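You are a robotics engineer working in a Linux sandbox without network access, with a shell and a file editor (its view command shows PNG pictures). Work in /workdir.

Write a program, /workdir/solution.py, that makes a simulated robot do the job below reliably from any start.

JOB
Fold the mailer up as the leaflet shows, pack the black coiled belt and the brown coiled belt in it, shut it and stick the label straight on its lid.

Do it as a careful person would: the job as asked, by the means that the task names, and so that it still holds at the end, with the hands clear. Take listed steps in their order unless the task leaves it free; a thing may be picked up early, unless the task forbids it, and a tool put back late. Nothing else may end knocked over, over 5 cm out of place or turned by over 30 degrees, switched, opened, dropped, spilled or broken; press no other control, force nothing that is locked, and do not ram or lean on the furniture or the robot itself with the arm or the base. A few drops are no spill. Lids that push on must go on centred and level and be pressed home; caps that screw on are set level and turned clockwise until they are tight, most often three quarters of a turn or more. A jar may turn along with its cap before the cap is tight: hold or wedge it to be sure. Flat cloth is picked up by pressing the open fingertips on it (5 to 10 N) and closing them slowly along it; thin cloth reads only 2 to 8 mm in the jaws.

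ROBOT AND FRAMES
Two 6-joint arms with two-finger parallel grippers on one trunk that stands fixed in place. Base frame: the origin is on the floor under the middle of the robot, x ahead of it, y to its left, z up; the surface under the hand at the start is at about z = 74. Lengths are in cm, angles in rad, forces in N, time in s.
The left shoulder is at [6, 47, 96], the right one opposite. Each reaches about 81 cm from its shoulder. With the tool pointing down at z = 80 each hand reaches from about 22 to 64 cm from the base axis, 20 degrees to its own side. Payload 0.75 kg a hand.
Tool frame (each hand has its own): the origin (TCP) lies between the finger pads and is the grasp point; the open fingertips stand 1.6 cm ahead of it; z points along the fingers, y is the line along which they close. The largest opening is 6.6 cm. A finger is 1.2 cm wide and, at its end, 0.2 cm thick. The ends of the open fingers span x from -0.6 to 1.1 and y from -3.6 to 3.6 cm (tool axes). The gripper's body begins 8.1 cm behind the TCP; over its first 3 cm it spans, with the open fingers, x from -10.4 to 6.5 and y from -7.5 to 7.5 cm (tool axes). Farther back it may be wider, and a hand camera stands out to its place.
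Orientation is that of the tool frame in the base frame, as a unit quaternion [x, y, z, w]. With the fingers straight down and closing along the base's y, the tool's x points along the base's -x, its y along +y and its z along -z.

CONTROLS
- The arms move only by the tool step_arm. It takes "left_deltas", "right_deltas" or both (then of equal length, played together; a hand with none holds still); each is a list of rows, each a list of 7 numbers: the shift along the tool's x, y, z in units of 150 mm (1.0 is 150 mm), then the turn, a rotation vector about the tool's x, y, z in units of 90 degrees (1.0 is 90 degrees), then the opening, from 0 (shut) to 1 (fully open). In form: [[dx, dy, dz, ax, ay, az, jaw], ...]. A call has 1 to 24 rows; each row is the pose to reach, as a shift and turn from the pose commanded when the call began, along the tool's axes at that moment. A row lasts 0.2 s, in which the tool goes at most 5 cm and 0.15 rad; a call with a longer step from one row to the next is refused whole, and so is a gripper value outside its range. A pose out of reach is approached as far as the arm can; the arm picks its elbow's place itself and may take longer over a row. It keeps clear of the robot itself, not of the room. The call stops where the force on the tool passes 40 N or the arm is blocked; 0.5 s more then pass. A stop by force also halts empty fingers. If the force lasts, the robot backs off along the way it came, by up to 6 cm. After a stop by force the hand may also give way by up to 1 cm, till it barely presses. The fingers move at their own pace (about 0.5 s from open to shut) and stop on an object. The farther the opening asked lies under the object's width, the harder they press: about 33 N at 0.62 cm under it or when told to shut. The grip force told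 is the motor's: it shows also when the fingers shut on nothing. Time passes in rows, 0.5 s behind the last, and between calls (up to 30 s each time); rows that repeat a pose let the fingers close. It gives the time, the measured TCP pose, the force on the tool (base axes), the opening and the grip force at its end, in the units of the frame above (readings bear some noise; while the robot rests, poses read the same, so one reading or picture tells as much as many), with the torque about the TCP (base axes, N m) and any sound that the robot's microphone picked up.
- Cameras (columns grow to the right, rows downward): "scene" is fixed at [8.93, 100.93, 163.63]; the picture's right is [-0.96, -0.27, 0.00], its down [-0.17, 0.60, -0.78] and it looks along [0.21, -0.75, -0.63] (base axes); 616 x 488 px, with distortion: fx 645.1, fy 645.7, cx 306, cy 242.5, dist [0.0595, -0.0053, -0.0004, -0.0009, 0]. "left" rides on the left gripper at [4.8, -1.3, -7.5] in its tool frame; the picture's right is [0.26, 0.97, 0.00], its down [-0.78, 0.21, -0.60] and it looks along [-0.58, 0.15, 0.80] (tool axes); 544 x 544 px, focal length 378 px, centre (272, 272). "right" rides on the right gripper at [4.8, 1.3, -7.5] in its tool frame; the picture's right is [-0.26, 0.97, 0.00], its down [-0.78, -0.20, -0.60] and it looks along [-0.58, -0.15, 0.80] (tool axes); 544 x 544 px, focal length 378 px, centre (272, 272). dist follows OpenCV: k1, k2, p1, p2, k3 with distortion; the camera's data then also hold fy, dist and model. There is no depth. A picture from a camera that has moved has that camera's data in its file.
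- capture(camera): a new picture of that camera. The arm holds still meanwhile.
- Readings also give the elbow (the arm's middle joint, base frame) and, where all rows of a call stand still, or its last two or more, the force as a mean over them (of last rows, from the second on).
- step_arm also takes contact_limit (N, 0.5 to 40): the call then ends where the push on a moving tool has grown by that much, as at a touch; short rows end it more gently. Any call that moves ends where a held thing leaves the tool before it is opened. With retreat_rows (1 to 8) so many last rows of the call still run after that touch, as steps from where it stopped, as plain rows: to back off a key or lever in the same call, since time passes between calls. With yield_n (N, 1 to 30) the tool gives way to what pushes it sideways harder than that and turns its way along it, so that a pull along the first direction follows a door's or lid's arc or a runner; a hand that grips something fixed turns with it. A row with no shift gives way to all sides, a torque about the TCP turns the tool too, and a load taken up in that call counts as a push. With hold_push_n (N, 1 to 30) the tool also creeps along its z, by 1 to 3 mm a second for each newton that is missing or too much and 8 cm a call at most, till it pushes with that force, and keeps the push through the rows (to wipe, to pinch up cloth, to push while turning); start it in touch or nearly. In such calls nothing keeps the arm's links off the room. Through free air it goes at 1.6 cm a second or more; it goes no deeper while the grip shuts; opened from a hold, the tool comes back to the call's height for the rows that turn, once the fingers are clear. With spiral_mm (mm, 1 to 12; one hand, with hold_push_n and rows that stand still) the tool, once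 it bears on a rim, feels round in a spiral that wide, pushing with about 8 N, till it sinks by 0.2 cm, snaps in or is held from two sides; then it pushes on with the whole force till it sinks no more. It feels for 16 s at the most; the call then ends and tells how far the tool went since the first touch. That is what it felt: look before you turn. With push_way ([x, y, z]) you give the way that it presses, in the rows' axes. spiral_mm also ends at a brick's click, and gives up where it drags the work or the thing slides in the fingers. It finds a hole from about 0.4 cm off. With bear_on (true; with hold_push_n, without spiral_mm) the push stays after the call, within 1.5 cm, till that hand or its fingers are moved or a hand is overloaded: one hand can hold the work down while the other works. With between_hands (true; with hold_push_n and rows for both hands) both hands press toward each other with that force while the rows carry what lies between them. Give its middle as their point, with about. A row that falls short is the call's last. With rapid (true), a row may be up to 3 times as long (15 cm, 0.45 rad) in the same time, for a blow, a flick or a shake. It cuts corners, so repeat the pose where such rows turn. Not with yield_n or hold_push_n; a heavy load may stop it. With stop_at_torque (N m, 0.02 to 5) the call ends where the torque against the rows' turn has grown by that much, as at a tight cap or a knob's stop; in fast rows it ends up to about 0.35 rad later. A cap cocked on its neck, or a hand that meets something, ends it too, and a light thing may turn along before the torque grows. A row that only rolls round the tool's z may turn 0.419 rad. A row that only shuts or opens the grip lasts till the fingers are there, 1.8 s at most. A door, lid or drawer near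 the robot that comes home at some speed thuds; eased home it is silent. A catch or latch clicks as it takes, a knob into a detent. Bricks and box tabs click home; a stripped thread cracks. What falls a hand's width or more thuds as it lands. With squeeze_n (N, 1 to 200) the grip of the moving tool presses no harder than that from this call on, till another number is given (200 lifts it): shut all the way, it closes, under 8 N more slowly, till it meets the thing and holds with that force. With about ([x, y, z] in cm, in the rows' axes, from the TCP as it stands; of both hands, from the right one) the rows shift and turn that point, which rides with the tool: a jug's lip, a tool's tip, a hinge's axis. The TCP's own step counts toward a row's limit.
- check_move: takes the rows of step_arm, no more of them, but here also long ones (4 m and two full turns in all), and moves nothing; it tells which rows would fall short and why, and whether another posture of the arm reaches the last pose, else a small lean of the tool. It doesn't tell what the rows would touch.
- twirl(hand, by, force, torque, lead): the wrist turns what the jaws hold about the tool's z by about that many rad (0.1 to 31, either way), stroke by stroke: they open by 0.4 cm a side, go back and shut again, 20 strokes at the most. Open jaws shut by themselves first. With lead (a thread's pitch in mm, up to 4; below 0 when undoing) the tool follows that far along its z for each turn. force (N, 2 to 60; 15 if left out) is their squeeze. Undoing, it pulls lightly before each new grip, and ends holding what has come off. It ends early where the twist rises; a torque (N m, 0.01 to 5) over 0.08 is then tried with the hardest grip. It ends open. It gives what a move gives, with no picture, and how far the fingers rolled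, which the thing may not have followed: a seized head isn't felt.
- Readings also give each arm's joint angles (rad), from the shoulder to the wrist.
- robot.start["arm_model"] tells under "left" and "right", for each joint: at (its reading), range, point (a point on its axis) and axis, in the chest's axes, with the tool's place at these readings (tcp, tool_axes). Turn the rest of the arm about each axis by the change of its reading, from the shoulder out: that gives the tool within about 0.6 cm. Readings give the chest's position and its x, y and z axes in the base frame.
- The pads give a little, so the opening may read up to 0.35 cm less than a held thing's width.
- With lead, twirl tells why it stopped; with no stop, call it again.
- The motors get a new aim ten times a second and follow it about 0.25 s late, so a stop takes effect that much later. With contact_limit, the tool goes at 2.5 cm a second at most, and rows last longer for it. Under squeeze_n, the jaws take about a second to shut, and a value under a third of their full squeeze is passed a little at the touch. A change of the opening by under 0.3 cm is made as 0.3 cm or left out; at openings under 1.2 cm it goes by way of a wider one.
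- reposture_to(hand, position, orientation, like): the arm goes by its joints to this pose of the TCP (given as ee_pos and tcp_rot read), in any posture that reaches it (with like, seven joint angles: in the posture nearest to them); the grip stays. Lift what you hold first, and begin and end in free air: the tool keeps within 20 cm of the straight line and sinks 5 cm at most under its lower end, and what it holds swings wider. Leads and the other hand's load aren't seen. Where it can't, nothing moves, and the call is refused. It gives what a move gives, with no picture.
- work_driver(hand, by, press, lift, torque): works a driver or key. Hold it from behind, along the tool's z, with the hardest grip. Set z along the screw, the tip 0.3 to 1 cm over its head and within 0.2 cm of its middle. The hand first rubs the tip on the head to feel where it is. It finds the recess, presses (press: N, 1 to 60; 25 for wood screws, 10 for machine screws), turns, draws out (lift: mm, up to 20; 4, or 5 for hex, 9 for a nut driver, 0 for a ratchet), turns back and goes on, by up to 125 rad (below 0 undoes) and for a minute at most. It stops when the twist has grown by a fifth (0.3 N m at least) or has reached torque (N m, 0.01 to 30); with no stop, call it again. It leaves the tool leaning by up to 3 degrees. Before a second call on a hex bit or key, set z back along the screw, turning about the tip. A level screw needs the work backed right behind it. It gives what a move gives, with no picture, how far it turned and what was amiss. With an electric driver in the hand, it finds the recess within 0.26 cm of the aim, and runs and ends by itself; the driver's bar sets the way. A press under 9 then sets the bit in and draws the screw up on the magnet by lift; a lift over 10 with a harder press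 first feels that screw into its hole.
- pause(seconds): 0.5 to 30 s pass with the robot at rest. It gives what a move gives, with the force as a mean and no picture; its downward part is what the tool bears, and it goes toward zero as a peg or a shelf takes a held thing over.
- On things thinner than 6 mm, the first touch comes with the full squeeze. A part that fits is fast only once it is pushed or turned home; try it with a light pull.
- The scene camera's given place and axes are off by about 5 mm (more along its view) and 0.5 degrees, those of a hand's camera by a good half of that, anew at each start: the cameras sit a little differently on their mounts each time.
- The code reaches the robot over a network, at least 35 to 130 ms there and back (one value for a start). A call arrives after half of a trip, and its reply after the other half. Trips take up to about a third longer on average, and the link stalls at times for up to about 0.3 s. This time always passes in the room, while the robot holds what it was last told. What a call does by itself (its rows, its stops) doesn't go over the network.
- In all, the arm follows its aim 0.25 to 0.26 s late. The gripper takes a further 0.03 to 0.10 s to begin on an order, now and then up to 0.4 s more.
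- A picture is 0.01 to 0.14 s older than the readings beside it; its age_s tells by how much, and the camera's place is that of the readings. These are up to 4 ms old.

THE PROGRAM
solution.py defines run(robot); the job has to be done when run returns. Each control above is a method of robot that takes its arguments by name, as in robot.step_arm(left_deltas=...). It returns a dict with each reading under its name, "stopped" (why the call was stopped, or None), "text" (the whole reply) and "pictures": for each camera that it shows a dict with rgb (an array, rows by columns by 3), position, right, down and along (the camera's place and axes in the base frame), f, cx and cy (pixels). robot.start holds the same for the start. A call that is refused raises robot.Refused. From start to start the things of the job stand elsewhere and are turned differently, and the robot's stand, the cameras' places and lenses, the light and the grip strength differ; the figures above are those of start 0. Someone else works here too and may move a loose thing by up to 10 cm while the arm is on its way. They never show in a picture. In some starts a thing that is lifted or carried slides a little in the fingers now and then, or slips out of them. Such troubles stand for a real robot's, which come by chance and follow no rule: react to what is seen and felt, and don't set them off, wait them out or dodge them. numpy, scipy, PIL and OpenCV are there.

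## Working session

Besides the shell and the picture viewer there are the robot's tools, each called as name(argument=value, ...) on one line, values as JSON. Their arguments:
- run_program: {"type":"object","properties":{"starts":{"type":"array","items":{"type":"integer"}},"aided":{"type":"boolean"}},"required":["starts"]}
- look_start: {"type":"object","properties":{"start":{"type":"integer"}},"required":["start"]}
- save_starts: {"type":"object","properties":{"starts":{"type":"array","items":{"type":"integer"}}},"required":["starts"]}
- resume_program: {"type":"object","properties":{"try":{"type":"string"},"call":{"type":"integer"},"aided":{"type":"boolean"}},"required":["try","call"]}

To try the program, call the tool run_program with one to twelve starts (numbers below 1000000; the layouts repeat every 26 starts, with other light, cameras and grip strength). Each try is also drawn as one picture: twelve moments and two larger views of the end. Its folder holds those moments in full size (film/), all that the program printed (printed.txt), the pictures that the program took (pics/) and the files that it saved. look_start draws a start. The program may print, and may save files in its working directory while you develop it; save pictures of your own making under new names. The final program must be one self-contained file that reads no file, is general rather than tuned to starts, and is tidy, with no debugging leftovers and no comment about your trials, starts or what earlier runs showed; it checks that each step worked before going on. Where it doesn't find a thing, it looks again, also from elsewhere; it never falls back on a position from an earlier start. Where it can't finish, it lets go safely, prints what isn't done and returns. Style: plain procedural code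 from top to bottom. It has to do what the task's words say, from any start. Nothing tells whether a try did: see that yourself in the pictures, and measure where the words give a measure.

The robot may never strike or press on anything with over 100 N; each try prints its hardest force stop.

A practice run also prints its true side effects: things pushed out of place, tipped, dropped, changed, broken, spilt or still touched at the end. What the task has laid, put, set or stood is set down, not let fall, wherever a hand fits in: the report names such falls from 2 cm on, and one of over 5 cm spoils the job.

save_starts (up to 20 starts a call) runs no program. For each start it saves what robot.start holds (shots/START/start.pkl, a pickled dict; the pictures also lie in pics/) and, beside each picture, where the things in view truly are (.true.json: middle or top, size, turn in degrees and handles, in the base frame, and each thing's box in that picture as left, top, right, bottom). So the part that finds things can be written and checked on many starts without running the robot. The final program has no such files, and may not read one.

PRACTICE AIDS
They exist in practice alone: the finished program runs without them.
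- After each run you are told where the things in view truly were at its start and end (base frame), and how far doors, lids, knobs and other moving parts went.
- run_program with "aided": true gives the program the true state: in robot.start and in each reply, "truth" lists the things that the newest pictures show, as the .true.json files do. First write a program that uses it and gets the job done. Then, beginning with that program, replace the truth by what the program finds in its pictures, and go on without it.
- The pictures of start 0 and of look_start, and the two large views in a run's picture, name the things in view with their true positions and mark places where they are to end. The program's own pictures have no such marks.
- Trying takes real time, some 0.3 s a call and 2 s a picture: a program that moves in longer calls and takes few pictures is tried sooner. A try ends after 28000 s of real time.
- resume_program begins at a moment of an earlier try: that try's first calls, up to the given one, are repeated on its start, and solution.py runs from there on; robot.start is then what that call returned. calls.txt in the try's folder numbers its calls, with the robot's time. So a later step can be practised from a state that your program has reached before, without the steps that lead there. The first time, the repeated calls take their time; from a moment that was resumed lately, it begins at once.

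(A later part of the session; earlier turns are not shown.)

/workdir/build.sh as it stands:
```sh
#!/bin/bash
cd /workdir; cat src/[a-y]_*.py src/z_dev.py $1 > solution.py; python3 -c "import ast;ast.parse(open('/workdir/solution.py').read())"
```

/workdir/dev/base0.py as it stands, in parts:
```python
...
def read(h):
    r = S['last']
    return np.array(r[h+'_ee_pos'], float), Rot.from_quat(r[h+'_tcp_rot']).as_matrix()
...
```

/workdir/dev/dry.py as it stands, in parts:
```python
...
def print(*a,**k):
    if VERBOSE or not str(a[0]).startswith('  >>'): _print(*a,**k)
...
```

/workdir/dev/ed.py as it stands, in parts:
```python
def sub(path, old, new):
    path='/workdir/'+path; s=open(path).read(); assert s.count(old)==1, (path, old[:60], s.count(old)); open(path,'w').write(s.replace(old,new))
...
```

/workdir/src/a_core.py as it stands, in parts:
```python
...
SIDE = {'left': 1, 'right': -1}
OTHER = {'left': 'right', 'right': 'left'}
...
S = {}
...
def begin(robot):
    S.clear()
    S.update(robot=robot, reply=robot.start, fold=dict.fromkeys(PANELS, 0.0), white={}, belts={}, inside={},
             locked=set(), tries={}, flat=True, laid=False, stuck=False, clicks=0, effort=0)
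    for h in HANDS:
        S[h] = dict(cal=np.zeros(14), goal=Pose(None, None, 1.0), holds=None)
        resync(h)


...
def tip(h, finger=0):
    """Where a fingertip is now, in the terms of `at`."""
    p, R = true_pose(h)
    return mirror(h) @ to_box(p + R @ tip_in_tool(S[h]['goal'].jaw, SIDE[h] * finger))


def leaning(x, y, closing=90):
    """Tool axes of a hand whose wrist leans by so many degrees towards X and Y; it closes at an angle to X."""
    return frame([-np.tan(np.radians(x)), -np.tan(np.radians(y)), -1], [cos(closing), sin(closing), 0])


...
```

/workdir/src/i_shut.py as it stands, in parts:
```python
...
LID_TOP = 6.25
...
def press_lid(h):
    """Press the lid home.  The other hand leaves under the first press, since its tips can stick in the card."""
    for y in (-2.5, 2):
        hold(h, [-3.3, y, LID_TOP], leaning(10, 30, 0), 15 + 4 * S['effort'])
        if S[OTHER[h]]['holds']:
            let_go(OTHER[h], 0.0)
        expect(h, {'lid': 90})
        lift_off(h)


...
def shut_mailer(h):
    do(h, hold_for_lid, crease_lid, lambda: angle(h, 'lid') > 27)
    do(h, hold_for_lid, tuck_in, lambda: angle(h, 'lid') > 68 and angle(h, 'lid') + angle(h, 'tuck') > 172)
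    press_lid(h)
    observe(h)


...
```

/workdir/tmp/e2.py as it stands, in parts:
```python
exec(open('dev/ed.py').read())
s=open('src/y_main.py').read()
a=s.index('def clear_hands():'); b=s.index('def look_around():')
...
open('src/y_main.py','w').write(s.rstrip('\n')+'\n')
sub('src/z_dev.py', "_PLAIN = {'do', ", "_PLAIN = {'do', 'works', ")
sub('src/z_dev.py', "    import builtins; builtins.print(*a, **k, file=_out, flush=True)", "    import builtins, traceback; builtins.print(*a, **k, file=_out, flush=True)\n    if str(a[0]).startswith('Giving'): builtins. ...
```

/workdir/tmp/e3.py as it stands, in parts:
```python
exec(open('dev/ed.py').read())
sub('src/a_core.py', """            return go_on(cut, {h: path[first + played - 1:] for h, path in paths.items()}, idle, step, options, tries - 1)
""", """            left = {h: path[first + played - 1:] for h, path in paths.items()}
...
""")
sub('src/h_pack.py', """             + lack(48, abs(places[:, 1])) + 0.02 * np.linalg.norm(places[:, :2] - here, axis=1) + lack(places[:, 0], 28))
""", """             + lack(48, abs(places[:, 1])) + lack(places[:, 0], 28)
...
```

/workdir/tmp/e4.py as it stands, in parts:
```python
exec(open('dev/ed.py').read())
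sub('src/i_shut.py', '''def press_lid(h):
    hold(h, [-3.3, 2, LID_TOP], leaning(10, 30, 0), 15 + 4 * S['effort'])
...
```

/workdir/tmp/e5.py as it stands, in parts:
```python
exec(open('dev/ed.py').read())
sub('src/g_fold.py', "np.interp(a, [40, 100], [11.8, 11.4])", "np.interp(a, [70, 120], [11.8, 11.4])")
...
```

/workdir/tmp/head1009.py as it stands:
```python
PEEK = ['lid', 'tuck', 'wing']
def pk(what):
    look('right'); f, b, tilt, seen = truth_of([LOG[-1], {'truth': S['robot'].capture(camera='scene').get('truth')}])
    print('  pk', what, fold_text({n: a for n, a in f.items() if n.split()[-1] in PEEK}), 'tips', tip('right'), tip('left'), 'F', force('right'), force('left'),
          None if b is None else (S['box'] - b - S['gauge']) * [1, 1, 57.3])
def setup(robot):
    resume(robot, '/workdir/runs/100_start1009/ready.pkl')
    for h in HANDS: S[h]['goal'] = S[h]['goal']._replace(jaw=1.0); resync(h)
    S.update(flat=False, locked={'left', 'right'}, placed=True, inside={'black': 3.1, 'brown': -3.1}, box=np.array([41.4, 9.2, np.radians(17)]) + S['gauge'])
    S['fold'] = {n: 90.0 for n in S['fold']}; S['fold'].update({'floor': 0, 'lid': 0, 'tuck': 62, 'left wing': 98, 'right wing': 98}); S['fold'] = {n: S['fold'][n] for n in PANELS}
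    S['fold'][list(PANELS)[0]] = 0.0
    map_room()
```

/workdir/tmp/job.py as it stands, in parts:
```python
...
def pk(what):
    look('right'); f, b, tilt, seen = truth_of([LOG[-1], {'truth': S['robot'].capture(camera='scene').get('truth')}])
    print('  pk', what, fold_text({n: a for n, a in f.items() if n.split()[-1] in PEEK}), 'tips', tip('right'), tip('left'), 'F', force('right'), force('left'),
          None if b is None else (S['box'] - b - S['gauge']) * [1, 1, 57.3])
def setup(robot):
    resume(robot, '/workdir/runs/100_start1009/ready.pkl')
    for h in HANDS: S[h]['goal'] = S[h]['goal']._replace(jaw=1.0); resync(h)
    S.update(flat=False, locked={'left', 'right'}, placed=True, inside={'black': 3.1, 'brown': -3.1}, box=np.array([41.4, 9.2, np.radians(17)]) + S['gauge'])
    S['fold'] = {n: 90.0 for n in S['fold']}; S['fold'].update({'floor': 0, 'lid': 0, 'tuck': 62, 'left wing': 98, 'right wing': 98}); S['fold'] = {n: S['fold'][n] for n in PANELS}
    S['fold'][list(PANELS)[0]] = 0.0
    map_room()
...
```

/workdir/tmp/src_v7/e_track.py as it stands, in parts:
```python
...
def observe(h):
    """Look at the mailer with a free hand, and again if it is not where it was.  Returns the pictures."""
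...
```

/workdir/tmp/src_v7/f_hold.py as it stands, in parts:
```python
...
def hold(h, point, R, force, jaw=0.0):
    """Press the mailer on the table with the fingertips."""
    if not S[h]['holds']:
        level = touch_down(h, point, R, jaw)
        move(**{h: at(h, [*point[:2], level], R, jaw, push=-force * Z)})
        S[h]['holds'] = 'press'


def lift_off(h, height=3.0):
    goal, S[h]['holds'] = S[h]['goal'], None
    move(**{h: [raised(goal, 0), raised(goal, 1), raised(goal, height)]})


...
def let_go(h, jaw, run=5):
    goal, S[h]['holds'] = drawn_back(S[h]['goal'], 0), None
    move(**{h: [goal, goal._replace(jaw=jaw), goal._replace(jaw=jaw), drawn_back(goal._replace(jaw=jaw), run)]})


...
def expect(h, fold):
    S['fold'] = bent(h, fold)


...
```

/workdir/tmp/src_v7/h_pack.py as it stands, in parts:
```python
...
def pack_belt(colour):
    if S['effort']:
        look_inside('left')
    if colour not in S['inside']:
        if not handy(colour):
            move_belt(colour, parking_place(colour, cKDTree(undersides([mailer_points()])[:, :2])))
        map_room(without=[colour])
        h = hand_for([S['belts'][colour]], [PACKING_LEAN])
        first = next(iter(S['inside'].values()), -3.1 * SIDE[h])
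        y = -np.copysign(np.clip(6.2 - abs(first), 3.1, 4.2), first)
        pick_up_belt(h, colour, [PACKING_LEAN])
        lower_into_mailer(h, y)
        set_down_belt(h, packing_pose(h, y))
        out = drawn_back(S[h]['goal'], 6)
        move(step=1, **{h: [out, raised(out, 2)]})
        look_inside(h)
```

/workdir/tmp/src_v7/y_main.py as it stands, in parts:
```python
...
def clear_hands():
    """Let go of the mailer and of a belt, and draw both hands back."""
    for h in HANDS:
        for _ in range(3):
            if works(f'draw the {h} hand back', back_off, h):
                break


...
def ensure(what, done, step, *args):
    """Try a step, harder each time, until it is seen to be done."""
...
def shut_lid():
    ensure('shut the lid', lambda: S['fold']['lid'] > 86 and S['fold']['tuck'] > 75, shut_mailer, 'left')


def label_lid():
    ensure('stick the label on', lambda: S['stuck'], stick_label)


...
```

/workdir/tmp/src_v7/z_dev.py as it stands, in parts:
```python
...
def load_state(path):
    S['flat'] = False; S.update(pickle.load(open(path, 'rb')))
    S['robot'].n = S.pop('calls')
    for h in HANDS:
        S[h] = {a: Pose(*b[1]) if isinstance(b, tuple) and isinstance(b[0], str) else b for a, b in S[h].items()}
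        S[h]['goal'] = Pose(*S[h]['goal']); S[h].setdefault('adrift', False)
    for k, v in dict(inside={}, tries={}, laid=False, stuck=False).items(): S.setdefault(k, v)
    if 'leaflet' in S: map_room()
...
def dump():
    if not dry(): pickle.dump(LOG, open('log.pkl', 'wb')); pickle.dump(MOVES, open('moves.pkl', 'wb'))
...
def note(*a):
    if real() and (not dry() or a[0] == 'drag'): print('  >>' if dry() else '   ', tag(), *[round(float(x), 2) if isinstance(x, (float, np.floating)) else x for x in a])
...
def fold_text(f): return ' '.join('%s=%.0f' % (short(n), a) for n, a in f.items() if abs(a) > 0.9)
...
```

```bash
cd /workdir && cp -r src tmp/src_v8 && python3 - <<'EOF'
exec(open('dev/ed.py').read())
sub('src/i_shut.py', '''    """Press the lid home.  The other hand leaves under the first press, since its tips can stick in the card."""
    for y in (-2.5, 2):
        hold(h, [-3.3, y, LID_TOP], leaning(10, 30, 0), 15 + 4 * S['effort'])
        if S[OTHER[h]]['holds']:
            let_go(OTHER[h], 0.0)
        expect(h, {'lid': 90})
        lift_off(h)
''', '''    """Press the lid home and feel whether it is; if it stays high, press harder at its ends, over the wings.

    The other hand leaves under the first press, since its tips can stick in the card.
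    """
    for y, force in ((-2.5, 15), (2, 15), (-5, 32), (5, 32)):
        if force > 15 and not S['ajar']:
            break
        hold(h, [-3.3, y, LID_TOP + S['ajar']], leaning(10, 30, 0), force)
        if S[OTHER[h]]['holds']:
            let_go(OTHER[h], 0.0)
        S['ajar'] = tip(h)[2] - LID_TOP if tip(h)[2] > LID_TOP + 0.45 else 0
        note('pressed', tip(h)[2])
        expect(h, {'lid': 90 - 7 * S['ajar'], 'tuck': 90 + 7 * S['ajar']})
        lift_off(h)
''')
sub('src/a_core.py', "flat=True, laid=False, stuck=False, clicks=0, effort=0)", "flat=True, ajar=0, laid=False, stuck=False, clicks=0, effort=0)")
sub('src/y_main.py', '''    ensure('shut the lid', lambda: S['fold']['lid'] > 86 and S['fold']['tuck'] > 75, shut_mailer, 'left')
''', '''    ensure('shut the lid', lambda: S['fold']['lid'] > 86 and S['fold']['tuck'] > 75 and not S['ajar'],
           shut_mailer, 'left')
''')
sub('src/h_pack.py', '''        first = next(iter(S['inside'].values()), -3.1 * SIDE[h])
        y = -np.copysign(np.clip(6.2 - abs(first), 3.1, 4.2), first)
''', '''        y = 3.1 * SIDE[h]
        for first in S['inside'].values():
            y = -np.copysign(np.clip(6.4 - abs(first), 3.35, 4.2), first)
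''')
sub('src/z_dev.py', "dict(inside={}, tries={}, laid=False, stuck=False)", "dict(inside={}, tries={}, laid=False, stuck=False, ajar=0)")
EOF
grep -n "def rehearse" -A28 src/d_room.py; cat dev/full.py; cat tmp/job.py | tail -20
```

```text
139:def rehearse(steps, sliding=False):
140-    """Think steps through: the poses that each hand would take and the points that the mailer would cover."""
141-    before = dict(S)
142-    S.update({key: copy.copy(S[key]) for key in ('fold', 'belts', 'locked', 'tries', *HANDS)},
143-             rehearsal=dict(left=[], right=[], card=[], sliding=sliding))
144-    try:
145-        for step, *args in steps:
146-            step(*args)
147-        S['rehearsal']['card'].append(mailer_points())
148-        return S['rehearsal']
149-    finally:
150-        S.clear()
151-        S.update(before)
152-
153-
154-def undersides(clouds):
155-    """Of many points, the lowest over each square cm."""
156-    points = np.vstack(clouds)
157-    points = points[np.argsort(points[:, 2])]
158-    return points[np.unique(np.round(points[:, :2]) @ [1000, 1], return_index=True)[1]]
159-
160-
161-def carried(points, boxes):
162-    """Where points get to that ride with the mailer to each of several places."""
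163-    turns = Rotation.from_rotvec(boxes[:, 2:] * Z).as_matrix()
164-    return to_box(points) @ turns.transpose(0, 2, 1) + np.c_[boxes[:, :2], np.full(len(boxes), TABLE)][:, None]
165-
166-
167-def strain_at(h, poses, boxes):
_run = run
def run(robot):
    try: _run(robot)
    except Trouble as e: print('TROUBLE', e)
    finally: dump()
    resume(robot, '/workdir/runs/100_start1009/ready.pkl')
    for h in HANDS: S[h]['goal'] = S[h]['goal']._replace(jaw=1.0); resync(h)
    S.update(flat=False, locked={'left', 'right'}, placed=True, inside={'black': 3.1, 'brown': -3.1}, box=np.array([41.4, 9.2, np.radians(17)]) + S['gauge'])
    S['fold'] = {n: 90.0 for n in S['fold']}; S['fold'].update({'floor': 0, 'lid': 0, 'tuck': 62, 'left wing': 98, 'right wing': 98}); S['fold'] = {n: S['fold'][n] for n in PANELS}
    S['fold'][list(PANELS)[0]] = 0.0
    map_room()
def run(robot):
    try:
        setup(robot); S['fold'].update(lid=90, tuck=90); S['fold'].update({'left wing': 90, 'right wing': 90})
        observe('left'); print(fold_text(S['fold'])); 
        for h, way in (('left', [-0.5, 0.3, 0.8]), ('left', [-0.35, 0.8, 0.5]), ('right', [-0.35, -0.8, 0.5]), ('right', [-0.5, -0.3, 0.8])):
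            if h == 'right': park('left')
            watch(h, to_base([-4, 7 * SIDE[h], 6]), box_axes() @ way, 20)
            print([(t['name'], to_box(t['centre']), t.get('tilt')) for t in LOG[-1]['truth'] or [] if t['name'] == 'coiled belt' or 'wing' in t['name']])
        park('right')
        for y in (5, 0, -5):
            for f in (15, 33):
                hold('left', [-3.3, y, LID_TOP + 1.3], leaning(10, 30, 0), f); print(y, f, tip('left'), force('left')); pk('press'); lift_off('left')
    except Trouble as e: print('TROUBLE', e)
    finally: dump(); import builtins; builtins.print(open('out.txt').read())
```

```bash
cd /workdir && cat tmp/head1009.py > tmp/job.py && cat >> tmp/job.py <<'EOF'
def run(robot):
    try:
        setup(robot); S['fold'].update(lid=90, tuck=90); S['fold'].update({'left wing': 90, 'right wing': 90})
        observe('left'); print(fold_text(S['fold']))
        shut_mailer('left'); print('ajar', S['ajar'], fold_text(S['fold'])); pk('after')
        shut_lid(); label_lid(); clear_hands()
    except Trouble as e: print('TROUBLE', e)
    finally: dump(); import builtins; builtins.print(open('out.txt').read())
EOF
./build.sh tmp/job.py
```

```text
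(no output)
```

resume_program(try="099_start1009", call=682, aided=true)

```text
start 1009: the program ran to its end; ended at 2057 s after 110 calls; force stops 0; side effects: none; picture: runs/104_start1009/film.png
truly, at the start (base frame, cm): mailer middle [25.0, 6.2, 74.1], turned -115.0 degrees; coiled belt middle [30.2, 31.7, 74.9], turned -88.0 degrees; mailer inside top [25.3, 6.1, 74.3], turned -115.0 degrees; coiled belt middle [48.4, 23.8, 74.9], turned -45.0 degrees; label middle [40.9, -19.2, 81.5], turned -113.0 degrees; mailer right lid wing middle [35.4, -9.4, 74.1], turned to 0.0 degrees (shut 90.0, open 0.0); mailer right back ear middle [27.7, -6.8, 74.1], turned to 0.0 degrees (shut 90.0, open 0.0); mailer lid middle [39.5, -0.5, 74.1], turned to -0.0 degrees (shut 90.0, open 0.0); mailer back wall middle [32.3, 2.8, 74.1], turned to -0.0 degrees (shut 90.0, open 0.0); label feeder middle [44.9, -20.9, 77.7], turned -113.0 degrees; mailer tuck flap middle [46.4, -3.6, 74.1], turned to -0.0 degrees (shut 90.0, open 0.0); mailer right outer wall middle [20.0, -4.5, 74.1], turned to -0.0 degrees (shut 90.0, open 0.0); mailer right wall top middle [18.6, -7.5, 74.1], turned to -0.0 degrees (shut 90.0, open 0.0); mailer left lid wing middle [43.7, 8.5, 74.1], turned to 0.0 degrees (shut 90.0, open 0.0); mailer right inner wall middle [17.3, -10.4, 74.1], turned to -0.0 degrees (shut 90.0, open 0.0); mailer left inner wall middle [32.6, 22.8, 74.1], turned to -0.0 degrees (shut 90.0, open 0.0)
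truly, at the end (base frame, cm): label middle [41.0, 7.9, 80.0], turned -72.0 degrees; coiled belt middle [38.4, 40.8, 74.9], turned -130.0 degrees; mailer left wall top middle [37.8, 17.8, 80.0], turned to 91.0 degrees (shut 90.0, open 0.0); mailer left outer wall middle [37.7, 18.1, 77.1], turned to 89.5 degrees (shut 90.0, open 0.0); mailer left lid wing middle [38.3, 16.8, 77.7], turned to 98.7 degrees (shut 90.0, open 0.0); label feeder middle [44.9, -20.9, 77.7], turned -113.0 degrees; mailer lid middle [40.3, 9.7, 79.8], turned to 91.5 degrees (shut 90.0, open 0.0); mailer front wall middle [35.3, 8.2, 77.1], turned to 89.2 degrees (shut 90.0, open 0.0); mailer tuck flap middle [35.6, 8.3, 77.0], turned to 88.1 degrees (shut 90.0, open 0.0); mailer back wall middle [45.2, 11.2, 77.1], turned to 91.2 degrees (shut 90.0, open 0.0); mailer right wall top middle [42.8, 1.5, 80.0], turned to 94.7 degrees (shut 90.0, open 0.0); mailer right inner wall middle [42.7, 1.9, 77.1], turned to 84.6 degrees (shut 90.0, open 0.0)
truly, parts that move: mailer right lid wing turns from 90 (shut) to 0 (open) degrees: 0 at the start, 0 to 135 on the way, 134.9 at the end; mailer right back ear turns from 90 (shut) to 0 (open) degrees: 0 at the start, 0 to 0 on the way, 0 at the end; mailer lid turns from 90 (shut) to 0 (open) degrees: -0 at the start, -0 to 91.5 on the way, 91.5 at the end; mailer back wall turns from 90 (shut) to 0 (open) degrees: -0 at the start, -0 to 91.3 on the way, 91.2 at the end; mailer tuck flap turns from 90 (shut) to 0 (open) degrees: -0 at the start, -0 to 98.9 on the way, 88.1 at the end; mailer right outer wall turns from 90 (shut) to 0 (open) degrees: -0 at the start, -0 to 89.6 on the way, 89.6 at the end; mailer right wall top turns from 90 (shut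) to 0 (open) degrees: -0 at the start, -0 to 94.7 on the way, 94.7 at the end; mailer left lid wing turns from 90 (shut) to 0 (open) degrees: 0 at the start, 0 to 98.7 on the way, 98.7 at the end
  ** anchor anchor/reposture_to
 t=1842 #81 |   ERR:tuck=88/99 ERR:rw=90/104
front=90 back=92 lid=87 tuck=88 lfe=90 lbe=90 lw=91 lo=90 lt=90 li=90 rfe=90 rbe=90 rw=90 ro=90 rt=90 ri=90
    shut_mailer/press_lid pressed 7.98
    hold/touch_down touch 0.06 0.6 -0.31
    shut_mailer/press_lid pressed 7.91
    hold/touch_down touch 0.01 0.6 -0.25
    shut_mailer/press_lid pressed 7.8
    hold/touch_down touch 0.02 0.6 -0.3
    shut_mailer/press_lid pressed 7.63
shut_mailer t=1898 #110 |   ERR:rw=90/114
ajar 1.3806082625251292 front=89 back=93 lid=81 tuck=100 lfe=90 lbe=90 lw=93 lo=90 lt=90 li=90 rfe=90 rbe=90 rw=90 ro=90 rt=90 ri=90
  pk after lid=81 tuck=98 lw=99 rw=114 tips [-0.36 11.81 10.69] [-1.21 18.84 17.14] F [-0.43 -0.65 -0.2 ] [ 2.36 -0.5   2.3 ] [-0.13 -0.14 -0.09]
    hold/touch_down touch 0.0 0.6 -0.29
    shut_mailer/press_lid pressed 7.54
    hold/touch_down touch 0.08 0.6 -0.27
    shut_mailer/press_lid pressed 6.34
shut_lid/shut_mailer t=1935 #130 | tuck=98  ERR:rw=91/132
  ** anchor anchor/reposture_to
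label_lid/stick_label t=1954 #137 | rw=97  ERR:rw=97/132
    sight_label/fit_label label [0.48 0.   0.   0.57] 0.87
    stick_label/peel_label lean (52, -5)
    peel_label/fit_label label [-0.23  0.02  0.23  0.  ] 0.99
lay_label/sight_held_label t=1982 #149 | lw=88  ERR:tuck=99/90 ERR:lw=88/99 ERR:rw=97/132
    label [ 0.82 -1.19 10.5 ] 1 35 [82.2, 86.7]
    sight_held_label/fit_label label [-0.03  0.33  0.03 -0.36] 0.78
    press_label/touch_down touch 0.05 0.6 -0.32
    press_label/touch_down touch 0.07 0.6 -0.45
label_lid/stick_label t=2048 #181 |   ERR:tuck=100/88 ERR:rw=97/135
    label [ 0.26 -1.7   6.  ] 2 3 [79.8, 80.2]
    stick_label/fit_label label [ 0.15  0.42  0.   -0.21] 0.91
```

```bash
cd /workdir && ./build.sh dev/full.py && cat dev/sum.sh
```

```text
#!/bin/bash
cd /workdir/runs; for d in $1_start*; do echo == ${d#*start} $(grep "    label \[" $d/out.txt | tail -1); grep -E "Trying|\*\*|tilt [2-9]|tilt 1[0-9]|Giving" $d/out.txt | grep -v "click\|anchor" | cut -c1-140 | head -${2:-6}; done
```

run_program(starts=[1013,1014,1015,1016,1017,1018,1019,1020,1021,1022,1023,1024], aided=true)

```text
start 1013: the program ran to its end; ended at 2241 s after 846 calls; force stops 7, the hardest at 56 N; side effects: none; picture: runs/105_start1013/film.png
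truly, at the start (base frame, cm): mailer middle [37.7, -1.6, 74.1], turned -147.0 degrees; coiled belt middle [59.2, 15.9, 74.9], turned 114.0 degrees; mailer inside top [37.9, -1.9, 74.3], turned -147.0 degrees; coiled belt middle [63.2, -20.6, 74.9], turned 4.0 degrees; label middle [34.5, -32.3, 81.5], turned -134.0 degrees; mailer front wall middle [33.3, 5.2, 74.1], turned to 0.0 degrees (shut 90.0, open 0.0); mailer left front ear middle [42.4, 10.9, 74.1], turned to -0.0 degrees (shut 90.0, open 0.0); mailer right back ear middle [33.0, -14.1, 74.1], turned to 0.0 degrees (shut 90.0, open 0.0); mailer left outer wall middle [47.6, 4.8, 74.1], turned to -0.0 degrees (shut 90.0, open 0.0); mailer right front ear middle [24.4, -0.7, 74.1], turned to -0.0 degrees (shut 90.0, open 0.0); mailer right lid wing middle [38.1, -20.4, 74.1], turned to 0.0 degrees (shut 90.0, open 0.0); mailer right wall top middle [25.0, -9.8, 74.1], turned to -0.0 degrees (shut 90.0, open 0.0); mailer right outer wall middle [27.8, -8.0, 74.1], turned to -0.0 degrees (shut 90.0, open 0.0); mailer right inner wall middle [22.3, -11.5, 74.1], turned to -0.0 degrees (shut 90.0, open 0.0); mailer left wall top middle [50.4, 6.6, 74.1], turned to -0.0 degrees (shut 90.0, open 0.0); mailer left inner wall middle [53.1, 8.3, 74.1], turned to -0.0 degrees (shut 90.0, open 0.0)
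truly, at the end (base frame, cm): mailer middle [43.0, 3.4, 74.1], turned -53.0 degrees; coiled belt middle [42.1, 6.6, 75.2], turned -135.0 degrees; mailer inside top [43.3, 3.6, 74.3], turned -53.0 degrees; coiled belt middle [46.6, -48.8, 74.9], turned 4.0 degrees; label middle [34.5, -32.3, 81.5], turned -134.0 degrees; label feeder middle [37.6, -35.3, 77.7], turned -134.0 degrees; mailer left lid wing middle [41.1, 11.2, 85.1], turned to 98.1 degrees (shut 90.0, open 0.0); mailer left wall top middle [37.8, 10.2, 80.1], turned to 87.6 degrees (shut 90.0, open 0.0); mailer left outer wall middle [37.6, 10.4, 77.1], turned to 89.5 degrees (shut 90.0, open 0.0); mailer tuck flap middle [45.5, 5.3, 91.1], turned to 68.0 degrees (shut 90.0, open 0.0); mailer lid middle [47.3, 6.7, 85.0], turned to -1.1 degrees (shut 90.0, open 0.0); mailer back wall middle [47.1, 6.5, 77.1], turned to 89.4 degrees (shut 90.0, open 0.0); mailer right front ear middle [45.9, -5.1, 77.0], turned to 89.4 degrees (shut 90.0, open 0.0); mailer front wall middle [38.9, 0.3, 77.1], turned to 89.5 degrees (shut 90.0, open 0.0); mailer right wall top middle [48.2, -3.4, 80.1], turned to 82.1 degrees (shut 90.0, open 0.0)
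truly, parts that move: mailer front wall turns from 90 (shut) to 0 (open) degrees: 0 at the start, 0 to 146.2 on the way, 89.5 at the end; mailer left front ear turns from 90 (shut) to 0 (open) degrees: -0 at the start, -27.4 to 141.2 on the way, 89.4 at the end; mailer right back ear turns from 90 (shut) to 0 (open) degrees: 0 at the start, -14.5 to 150.9 on the way, 89.4 at the end; mailer left outer wall turns from 90 (shut) to 0 (open) degrees: -0 at the start, -0 to 91.8 on the way, 89.5 at the end; mailer right front ear turns from 90 (shut) to 0 (open) degrees: -0 at the start, -27.4 to 139 on the way, 89.4 at the end; mailer right lid wing turns from 90 (shut) to 0 (open) degrees: 0 at the start, -0.3 to 166.8 on the way, 99.1 at the end; mailer right wall top turns from 90 (shut) to 0 (open) degrees: -0 at the start, -0.4 to 99.1 on the way, 82.1 at the end; mailer right outer wall turns from 90 (shut) to 0 (open) degrees: -0 at the start, -12.7 to 90.4 on the way, 89.6 at the end

start 1014: the program ran to its end; ended at 1492 s after 580 calls; force stops 0; side effects: none; picture: runs/105_start1014/film.png
truly, at the start (base frame, cm): mailer middle [28.7, 4.7, 74.1], turned -110.0 degrees; coiled belt middle [27.4, 33.0, 74.9], turned -168.0 degrees; mailer inside top [29.1, 4.6, 74.3], turned -110.0 degrees; coiled belt middle [59.0, 10.9, 74.9], turned 33.0 degrees; label middle [38.0, -30.9, 81.5], turned -101.0 degrees; mailer left inner wall middle [35.1, 21.8, 74.1], turned to -0.0 degrees (shut 90.0, open 0.0); mailer left wall top middle [34.0, 18.8, 74.1], turned to -0.0 degrees (shut 90.0, open 0.0); mailer left outer wall middle [32.9, 15.8, 74.1], turned to -0.0 degrees (shut 90.0, open 0.0); mailer left back ear middle [39.9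, 12.0, 74.1], turned to 0.0 degrees (shut 90.0, open 0.0); coiled belt middle [43.4, 30.8, 74.9], turned -130.0 degrees; mailer left front ear middle [25.0, 17.6, 74.1], turned to -0.0 degrees (shut 90.0, open 0.0); mailer left lid wing middle [47.2, 8.3, 74.1], turned to 0.0 degrees (shut 90.0, open 0.0); mailer back wall middle [36.3, 1.9, 74.1], turned to -0.0 degrees (shut 90.0, open 0.0); mailer right outer wall middle [24.6, -6.3, 74.1], turned to -0.0 degrees (shut 90.0, open 0.0); mailer right back ear middle [32.4, -8.1, 74.1], turned to 0.0 degrees (shut 90.0, open 0.0); mailer right wall top middle [23.5, -9.4, 74.1], turned to -0.0 degrees (shut 90.0, open 0.0)
truly, at the end (base frame, cm): label middle [41.6, 6.7, 80.0], turned -73.0 degrees; label feeder middle [42.2, -31.7, 77.7], turned -101.0 degrees; mailer left wall top middle [38.4, 16.9, 80.1], turned to 89.3 degrees (shut 90.0, open 0.0); coiled belt middle [43.4, 30.8, 74.9], turned -130.0 degrees; mailer left outer wall middle [38.3, 17.2, 77.1], turned to 89.5 degrees (shut 90.0, open 0.0); mailer left inner wall middle [38.5, 16.5, 77.2], turned to 90.0 degrees (shut 90.0, open 0.0); mailer left lid wing middle [38.8, 15.9, 77.7], turned to 95.1 degrees (shut 90.0, open 0.0); mailer lid middle [40.8, 8.7, 79.8], turned to 91.5 degrees (shut 90.0, open 0.0); mailer front wall middle [35.8, 7.2, 77.1], turned to 89.3 degrees (shut 90.0, open 0.0); mailer tuck flap middle [36.1, 7.3, 77.0], turned to 88.1 degrees (shut 90.0, open 0.0); mailer back wall middle [45.7, 10.1, 77.1], turned to 91.2 degrees (shut 90.0, open 0.0); floor fan vanes middle [37.6, 77.2, 99.0], turned to 0.0 degrees (shut 0.0, open 180.0); mailer right wall top middle [43.2, 0.5, 80.0], turned to 94.8 degrees (shut 90.0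, open 0.0); mailer right lid wing middle [43.0, 1.7, 77.7], turned to 98.9 degrees (shut 90.0, open 0.0)
truly, parts that move: mailer left inner wall turns from 90 (shut) to 0 (open) degrees: -0 at the start, -0.2 to 110.3 on the way, 90 at the end; mailer left wall top turns from 90 (shut) to 0 (open) degrees: -0 at the start, -0.1 to 93.5 on the way, 89.3 at the end; mailer left outer wall turns from 90 (shut) to 0 (open) degrees: -0 at the start, -1.1 to 90.9 on the way, 89.5 at the end; mailer left back ear turns from 90 (shut) to 0 (open) degrees: 0 at the start, -67.1 to 144.2 on the way, 89.5 at the end; mailer left front ear turns from 90 (shut) to 0 (open) degrees: -0 at the start, -20.1 to 137.7 on the way, 89.4 at the end; mailer left lid wing turns from 90 (shut) to 0 (open) degrees: 0 at the start, 0 to 160.2 on the way, 95.1 at the end; mailer back wall turns from 90 (shut) to 0 (open) degrees: -0 at the start, -0 to 143.7 on the way, 91.2 at the end; mailer right outer wall turns from 90 (shut) to 0 (open) degrees: -0 at the start, -11.7 to 90.4 on the way, 89.6 at the end

start 1015: the program ran to its end; ended at 1648 s after 644 calls; force stops 0; side effects: none; picture: runs/105_start1015/film.png
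truly, at the start (base frame, cm): mailer middle [37.0, -4.6, 74.1], turned -124.0 degrees; coiled belt middle [55.3, 24.9, 74.9], turned 30.0 degrees; mailer inside top [37.3, -4.8, 74.3], turned -124.0 degrees; coiled belt middle [30.1, 36.6, 74.9], turned -123.0 degrees; label middle [43.9, -31.5, 81.5], turned -128.0 degrees; mailer right outer wall middle [30.5, -14.4, 74.1], turned to -0.0 degrees (shut 90.0, open 0.0); mailer right back ear middle [37.7, -17.9, 74.1], turned to 0.0 degrees (shut 90.0, open 0.0); mailer back wall middle [43.8, -9.1, 74.1], turned to -0.0 degrees (shut 90.0, open 0.0); mailer right wall top middle [28.7, -17.2, 74.1], turned to -0.0 degrees (shut 90.0, open 0.0); mailer right front ear middle [24.4, -9.1, 74.1], turned to -0.0 degrees (shut 90.0, open 0.0); mailer front wall middle [30.3, -0.1, 74.1], turned to 0.0 degrees (shut 90.0, open 0.0); mailer right inner wall middle [26.9, -19.8, 74.1], turned to -0.0 degrees (shut 90.0, open 0.0); mailer right lid wing middle [44.9, -21.7, 74.1], turned to 0.0 degrees (shut 90.0, open 0.0); mailer lid middle [50.4, -13.5, 74.1], turned to -0.0 degrees (shut 90.0, open 0.0); mailer left front ear middle [36.3, 8.8, 74.1], turned to -0.0 degrees (shut 90.0, open 0.0); mailer left outer wall middle [43.5, 5.2, 74.1], turned to -0.0 degrees (shut 90.0, open 0.0)
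truly, at the end (base frame, cm): label middle [43.1, 5.6, 80.0], turned -76.0 degrees; label feeder middle [47.3, -34.1, 77.7], turned -128.0 degrees; coiled belt middle [43.4, 30.8, 74.9], turned -130.0 degrees; mailer left wall top middle [40.6, 15.9, 80.0], turned to 91.3 degrees (shut 90.0, open 0.0); mailer left outer wall middle [40.5, 16.2, 77.1], turned to 89.5 degrees (shut 90.0, open 0.0); mailer left lid wing middle [41.0, 14.9, 77.7], turned to 96.7 degrees (shut 90.0, open 0.0); mailer lid middle [42.6, 7.6, 79.8], turned to 91.5 degrees (shut 90.0, open 0.0); mailer front wall middle [37.5, 6.4, 77.1], turned to 89.3 degrees (shut 90.0, open 0.0); mailer tuck flap middle [37.8, 6.5, 77.0], turned to 88.1 degrees (shut 90.0, open 0.0); mailer back wall middle [47.5, 8.8, 77.1], turned to 91.2 degrees (shut 90.0, open 0.0); mailer right wall top middle [44.5, -0.7, 80.0], turned to 94.7 degrees (shut 90.0, open 0.0)
truly, parts that move: mailer right outer wall turns from 90 (shut) to 0 (open) degrees: -0 at the start, -10.5 to 90.5 on the way, 89.6 at the end; mailer right back ear turns from 90 (shut) to 0 (open) degrees: 0 at the start, -17.8 to 154 on the way, 89.5 at the end; mailer back wall turns from 90 (shut) to 0 (open) degrees: -0 at the start, -0 to 144.1 on the way, 91.2 at the end; mailer right wall top turns from 90 (shut) to 0 (open) degrees: -0 at the start, -1.3 to 99.3 on the way, 94.7 at the end; mailer right front ear turns from 90 (shut) to 0 (open) degrees: -0 at the start, -26.9 to 136.1 on the way, 89.4 at the end; mailer front wall turns from 90 (shut) to 0 (open) degrees: 0 at the start, 0 to 146 on the way, 89.3 at the end; mailer right inner wall turns from 90 (shut) to 0 (open) degrees: -0 at the start, -0 to 109.3 on the way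, 84.5 at the end; mailer right lid wing turns from 90 (shut) to 0 (open) degrees: 0 at the start, -1.7 to 167.3 on the way, 99.4 at the end

start 1016: the program ran to its end; ended at 1774 s after 699 calls; force stops 3, the hardest at 40 N; side effects: none; picture: runs/105_start1016/film.png
truly, at the start (base frame, cm): mailer middle [25.0, 2.1, 74.1], turned -92.0 degrees; coiled belt middle [50.4, 24.0, 74.9], turned 82.0 degrees; mailer inside top [25.4, 2.1, 74.3], turned -92.0 degrees; coiled belt middle [40.7, 21.7, 74.9], turned 128.0 degrees; label middle [32.5, -27.9, 81.5], turned -67.0 degrees; mailer right back ear middle [32.6, -8.9, 74.1], turned to 0.0 degrees (shut 90.0, open 0.0); mailer right lid wing middle [40.7, -8.3, 74.1], turned to 0.0 degrees (shut 90.0, open 0.0); mailer back wall middle [33.1, 1.8, 74.1], turned to -0.0 degrees (shut 90.0, open 0.0); mailer right outer wall middle [24.6, -9.7, 74.1], turned to -0.0 degrees (shut 90.0, open 0.0); mailer right wall top middle [24.5, -13.0, 74.1], turned to -0.0 degrees (shut 90.0, open 0.0); mailer lid middle [41.0, 1.6, 74.1], turned to -0.0 degrees (shut 90.0, open 0.0); mailer right inner wall middle [24.4, -16.2, 74.1], turned to -0.0 degrees (shut 90.0, open 0.0); label feeder middle [36.4, -26.2, 77.7], turned -67.0 degrees; mailer tuck flap middle [48.6, 1.3, 74.1], turned to -0.0 degrees (shut 90.0, open 0.0); mailer right front ear middle [16.7, -8.4, 74.1], turned to -0.0 degrees (shut 90.0, open 0.0); mailer front wall middle [16.9, 2.4, 74.1], turned to 0.0 degrees (shut 90.0, open 0.0)
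truly, at the end (base frame, cm): label middle [43.1, 5.0, 80.0], turned -65.0 degrees; label feeder middle [36.4, -26.2, 77.7], turned -67.0 degrees; coiled belt middle [38.4, 35.8, 74.9], turned -130.0 degrees; mailer left wall top middle [38.7, 14.5, 80.1], turned to 90.1 degrees (shut 90.0, open 0.0); mailer left outer wall middle [38.6, 14.8, 77.1], turned to 89.5 degrees (shut 90.0, open 0.0); mailer left lid wing middle [39.3, 13.4, 77.7], turned to 99.3 degrees (shut 90.0, open 0.0); mailer lid middle [42.3, 6.7, 79.8], turned to 91.5 degrees (shut 90.0, open 0.0); mailer front wall middle [37.6, 4.5, 77.1], turned to 89.2 degrees (shut 90.0, open 0.0); mailer tuck flap middle [37.9, 4.7, 77.0], turned to 88.1 degrees (shut 90.0, open 0.0); mailer back wall middle [46.9, 8.8, 77.1], turned to 91.2 degrees (shut 90.0, open 0.0)
truly, parts that move: mailer right back ear turns from 90 (shut) to 0 (open) degrees: 0 at the start, -18.3 to 152.6 on the way, 89.5 at the end; mailer right lid wing turns from 90 (shut) to 0 (open) degrees: 0 at the start, -0.8 to 167.2 on the way, 99.4 at the end; mailer back wall turns from 90 (shut) to 0 (open) degrees: -0 at the start, -0 to 101.3 on the way, 91.2 at the end; mailer right outer wall turns from 90 (shut) to 0 (open) degrees: -0 at the start, -13 to 90.4 on the way, 89.6 at the end; mailer right wall top turns from 90 (shut) to 0 (open) degrees: -0 at the start, -0.4 to 98.9 on the way, 94.7 at the end; mailer lid turns from 90 (shut) to 0 (open) degrees: -0 at the start, -9.3 to 91.5 on the way, 91.5 at the end; mailer right inner wall turns from 90 (shut) to 0 (open) degrees: -0 at the start, -0 to 109.8 on the way, 84.6 at the end; mailer tuck flap turns from 90 (shut) to 0 (open) degrees: -0 at the start, -0 to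 116.5 on the way, 88.1 at the end

start 1017: the program ran to its end; ended at 1871 s after 699 calls; force stops 1, the hardest at 99 N; side effects: none; picture: runs/105_start1017/film.png
truly, at the start (base frame, cm): mailer middle [34.5, -0.2, 74.1], turned -122.0 degrees; coiled belt middle [57.8, 29.9, 74.9], turned -177.0 degrees; mailer inside top [34.8, -0.4, 74.3], turned -122.0 degrees; coiled belt middle [34.8, 22.9, 74.9], turned 113.0 degrees; label middle [34.4, -30.5, 81.5], turned -71.0 degrees; mailer right back ear middle [35.6, -13.5, 74.1], turned to 0.0 degrees (shut 90.0, open 0.0); mailer right outer wall middle [28.3, -10.2, 74.1], turned to -0.0 degrees (shut 90.0, open 0.0); mailer right wall top middle [26.5, -13.0, 74.1], turned to -0.0 degrees (shut 90.0, open 0.0); mailer back wall middle [41.4, -4.5, 74.1], turned to -0.0 degrees (shut 90.0, open 0.0); mailer right inner wall middle [24.8, -15.7, 74.1], turned to -0.0 degrees (shut 90.0, open 0.0); mailer right lid wing middle [42.9, -17.0, 74.1], turned to 0.0 degrees (shut 90.0, open 0.0); mailer right front ear middle [22.1, -5.1, 74.1], turned to -0.0 degrees (shut 90.0, open 0.0); label feeder middle [38.5, -29.1, 77.7], turned -71.0 degrees; mailer lid middle [48.1, -8.6, 74.1], turned to -0.0 degrees (shut 90.0, open 0.0); mailer front wall middle [27.6, 4.1, 74.1], turned to 0.0 degrees (shut 90.0, open 0.0); mailer left back ear middle [46.9, 4.8, 74.1], turned to 0.0 degrees (shut 90.0, open 0.0)
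truly, at the end (base frame, cm): mailer middle [60.4, -18.8, 80.6], turned -63.0 degrees; mailer inside top [60.0, -19.0, 80.4], turned -63.0 degrees; label middle [54.8, -4.4, 74.0], turned -49.0 degrees; label feeder middle [38.5, -29.1, 77.7], turned -71.0 degrees; coiled belt middle [43.4, 35.8, 74.9], turned -130.0 degrees; mailer back wall middle [56.1, -21.0, 77.1], turned to 90.8 degrees (shut 90.0, open 0.0); mailer right outer wall middle [64.7, -26.6, 77.6], turned to 89.6 degrees (shut 90.0, open 0.0)
truly, parts that move: mailer right back ear turns from 90 (shut) to 0 (open) degrees: 0 at the start, -14.7 to 153.2 on the way, 89.5 at the end; mailer right outer wall turns from 90 (shut) to 0 (open) degrees: -0 at the start, -10.1 to 90.4 on the way, 89.6 at the end; mailer right wall top turns from 90 (shut) to 0 (open) degrees: -0 at the start, -0.4 to 98.4 on the way, 94.7 at the end; mailer back wall turns from 90 (shut) to 0 (open) degrees: -0 at the start, -0 to 143.1 on the way, 90.8 at the end; mailer right inner wall turns from 90 (shut) to 0 (open) degrees: -0 at the start, -0 to 110 on the way, 84.8 at the end; mailer right lid wing turns from 90 (shut) to 0 (open) degrees: 0 at the start, -1.8 to 165.9 on the way, 98.5 at the end; mailer right front ear turns from 90 (shut) to 0 (open) degrees: -0 at the start, -26.9 to 134.4 on the way, 89.4 at the end; mailer lid turns from 90 (shut) to 0 (open) degrees: -0 at the start, -7.5 to 91.5 on the way, 83.1 at the end

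start 1018: the program ran to its end; ended at 1588 s after 606 calls; force stops 1, the hardest at 40 N; side effects: none; picture: runs/105_start1018/film.png
truly, at the start (base frame, cm): mailer middle [28.3, 7.5, 74.1], turned -107.0 degrees; coiled belt middle [52.2, 20.6, 74.9], turned 123.0 degrees; mailer inside top [28.6, 7.3, 74.3], turned -107.0 degrees; coiled belt middle [52.3, 30.2, 74.9], turned 98.0 degrees; label middle [41.1, -31.9, 81.5], turned -53.0 degrees; mailer right back ear middle [32.7, -5.1, 74.1], turned to 0.0 degrees (shut 90.0, open 0.0); mailer left inner wall middle [33.6, 24.9, 74.1], turned to -0.0 degrees (shut 90.0, open 0.0); mailer left wall top middle [32.6, 21.9, 74.1], turned to -0.0 degrees (shut 90.0, open 0.0); mailer right lid wing middle [40.8, -6.6, 74.1], turned to 0.0 degrees (shut 90.0, open 0.0); mailer left outer wall middle [31.7, 18.7, 74.1], turned to -0.0 degrees (shut 90.0, open 0.0); coiled belt middle [38.4, 35.8, 74.9], turned -130.0 degrees; mailer left front ear middle [23.8, 20.0, 74.1], turned to -0.0 degrees (shut 90.0, open 0.0); mailer left back ear middle [39.0, 15.4, 74.1], turned to 0.0 degrees (shut 90.0, open 0.0); mailer back wall middle [36.0, 5.1, 74.1], turned to -0.0 degrees (shut 90.0, open 0.0); mailer lid middle [43.6, 2.8, 74.1], turned to -0.0 degrees (shut 90.0, open 0.0); mailer tuck flap middle [50.8, 0.6, 74.1], turned to -0.0 degrees (shut 90.0, open 0.0)
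truly, at the end (base frame, cm): label middle [41.3, 9.2, 80.0], turned -72.0 degrees; coiled belt middle [38.4, 35.8, 74.9], turned -130.0 degrees; mailer left wall top middle [38.2, 19.4, 80.1], turned to 89.2 degrees (shut 90.0, open 0.0); label feeder middle [44.6, -29.3, 77.7], turned -53.0 degrees; mailer left outer wall middle [38.1, 19.7, 77.1], turned to 89.5 degrees (shut 90.0, open 0.0); mailer left lid wing middle [38.7, 18.4, 77.7], turned to 98.3 degrees (shut 90.0, open 0.0); mailer lid middle [40.8, 11.3, 79.8], turned to 91.5 degrees (shut 90.0, open 0.0); mailer front wall middle [35.8, 9.7, 77.1], turned to 89.2 degrees (shut 90.0, open 0.0); mailer tuck flap middle [36.1, 9.8, 77.0], turned to 88.1 degrees (shut 90.0, open 0.0); mailer back wall middle [45.6, 12.8, 77.1], turned to 91.2 degrees (shut 90.0, open 0.0); mailer right wall top middle [43.3, 3.2, 80.0], turned to 94.7 degrees (shut 90.0, open 0.0); mailer right inner wall middle [43.2, 3.5, 77.1], turned to 84.5 degrees (shut 90.0, open 0.0); mailer right outer wall middle [43.4, 2.8, 77.1], turned to 89.6 degrees (shut 90.0, open 0.0)
truly, parts that move: mailer right back ear turns from 90 (shut) to 0 (open) degrees: 0 at the start, -16.7 to 152.5 on the way, 89.5 at the end; mailer left inner wall turns from 90 (shut) to 0 (open) degrees: -0 at the start, -0 to 109.7 on the way, 90.1 at the end; mailer left wall top turns from 90 (shut) to 0 (open) degrees: -0 at the start, -0.5 to 92.1 on the way, 89.2 at the end; mailer right lid wing turns from 90 (shut) to 0 (open) degrees: 0 at the start, -1.2 to 167.2 on the way, 99.4 at the end; mailer left outer wall turns from 90 (shut) to 0 (open) degrees: -0 at the start, -1.1 to 91.3 on the way, 89.5 at the end; mailer left front ear turns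 from 90 (shut) to 0 (open) degrees: -0 at the start, -25.1 to 140.8 on the way, 89.4 at the end; mailer left back ear turns from 90 (shut) to 0 (open) degrees: 0 at the start, -67.7 to 144.9 on the way, 89.5 at the end; mailer back wall turns from 90 (shut) to 0 (open) degrees: -0 at the start, -0 to 143.7 on the way, 91.2 at the end

start 1019: the program ran to its end; ended at 1389 s after 517 calls; force stops 0; side effects: none; picture: runs/105_start1019/film.png
truly, at the start (base frame, cm): mailer middle [34.6, -2.6, 74.1], turned -73.0 degrees; coiled belt middle [48.4, 22.2, 74.9], turned 87.0 degrees; mailer inside top [34.9, -2.5, 74.3], turned -73.0 degrees; coiled belt middle [68.5, 34.0, 74.9], turned 136.0 degrees; label middle [54.5, -35.3, 81.5], turned -95.0 degrees; mailer right front ear middle [30.0, -15.1, 74.1], turned to -0.0 degrees (shut 90.0, open 0.0); mailer right outer wall middle [38.0, -13.9, 74.1], turned to -0.0 degrees (shut 90.0, open 0.0); mailer right wall top middle [38.9, -17.0, 74.1], turned to -0.0 degrees (shut 90.0, open 0.0); mailer right inner wall middle [39.8, -20.1, 74.1], turned to -0.0 degrees (shut 90.0, open 0.0); mailer front wall middle [26.8, -4.9, 74.1], turned to 0.0 degrees (shut 90.0, open 0.0); mailer right back ear middle [45.3, -10.6, 74.1], turned to 0.0 degrees (shut 90.0, open 0.0); mailer left wall top middle [30.2, 11.9, 74.1], turned to -0.0 degrees (shut 90.0, open 0.0); mailer left inner wall middle [29.3, 14.9, 74.1], turned to -0.0 degrees (shut 90.0, open 0.0); mailer left outer wall middle [31.2, 8.7, 74.1], turned to -0.0 degrees (shut 90.0, open 0.0); mailer left back ear middle [39.1, 10.0, 74.1], turned to 0.0 degrees (shut 90.0, open 0.0); mailer back wall middle [42.3, -0.2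, 74.1], turned to -0.0 degrees (shut 90.0, open 0.0)
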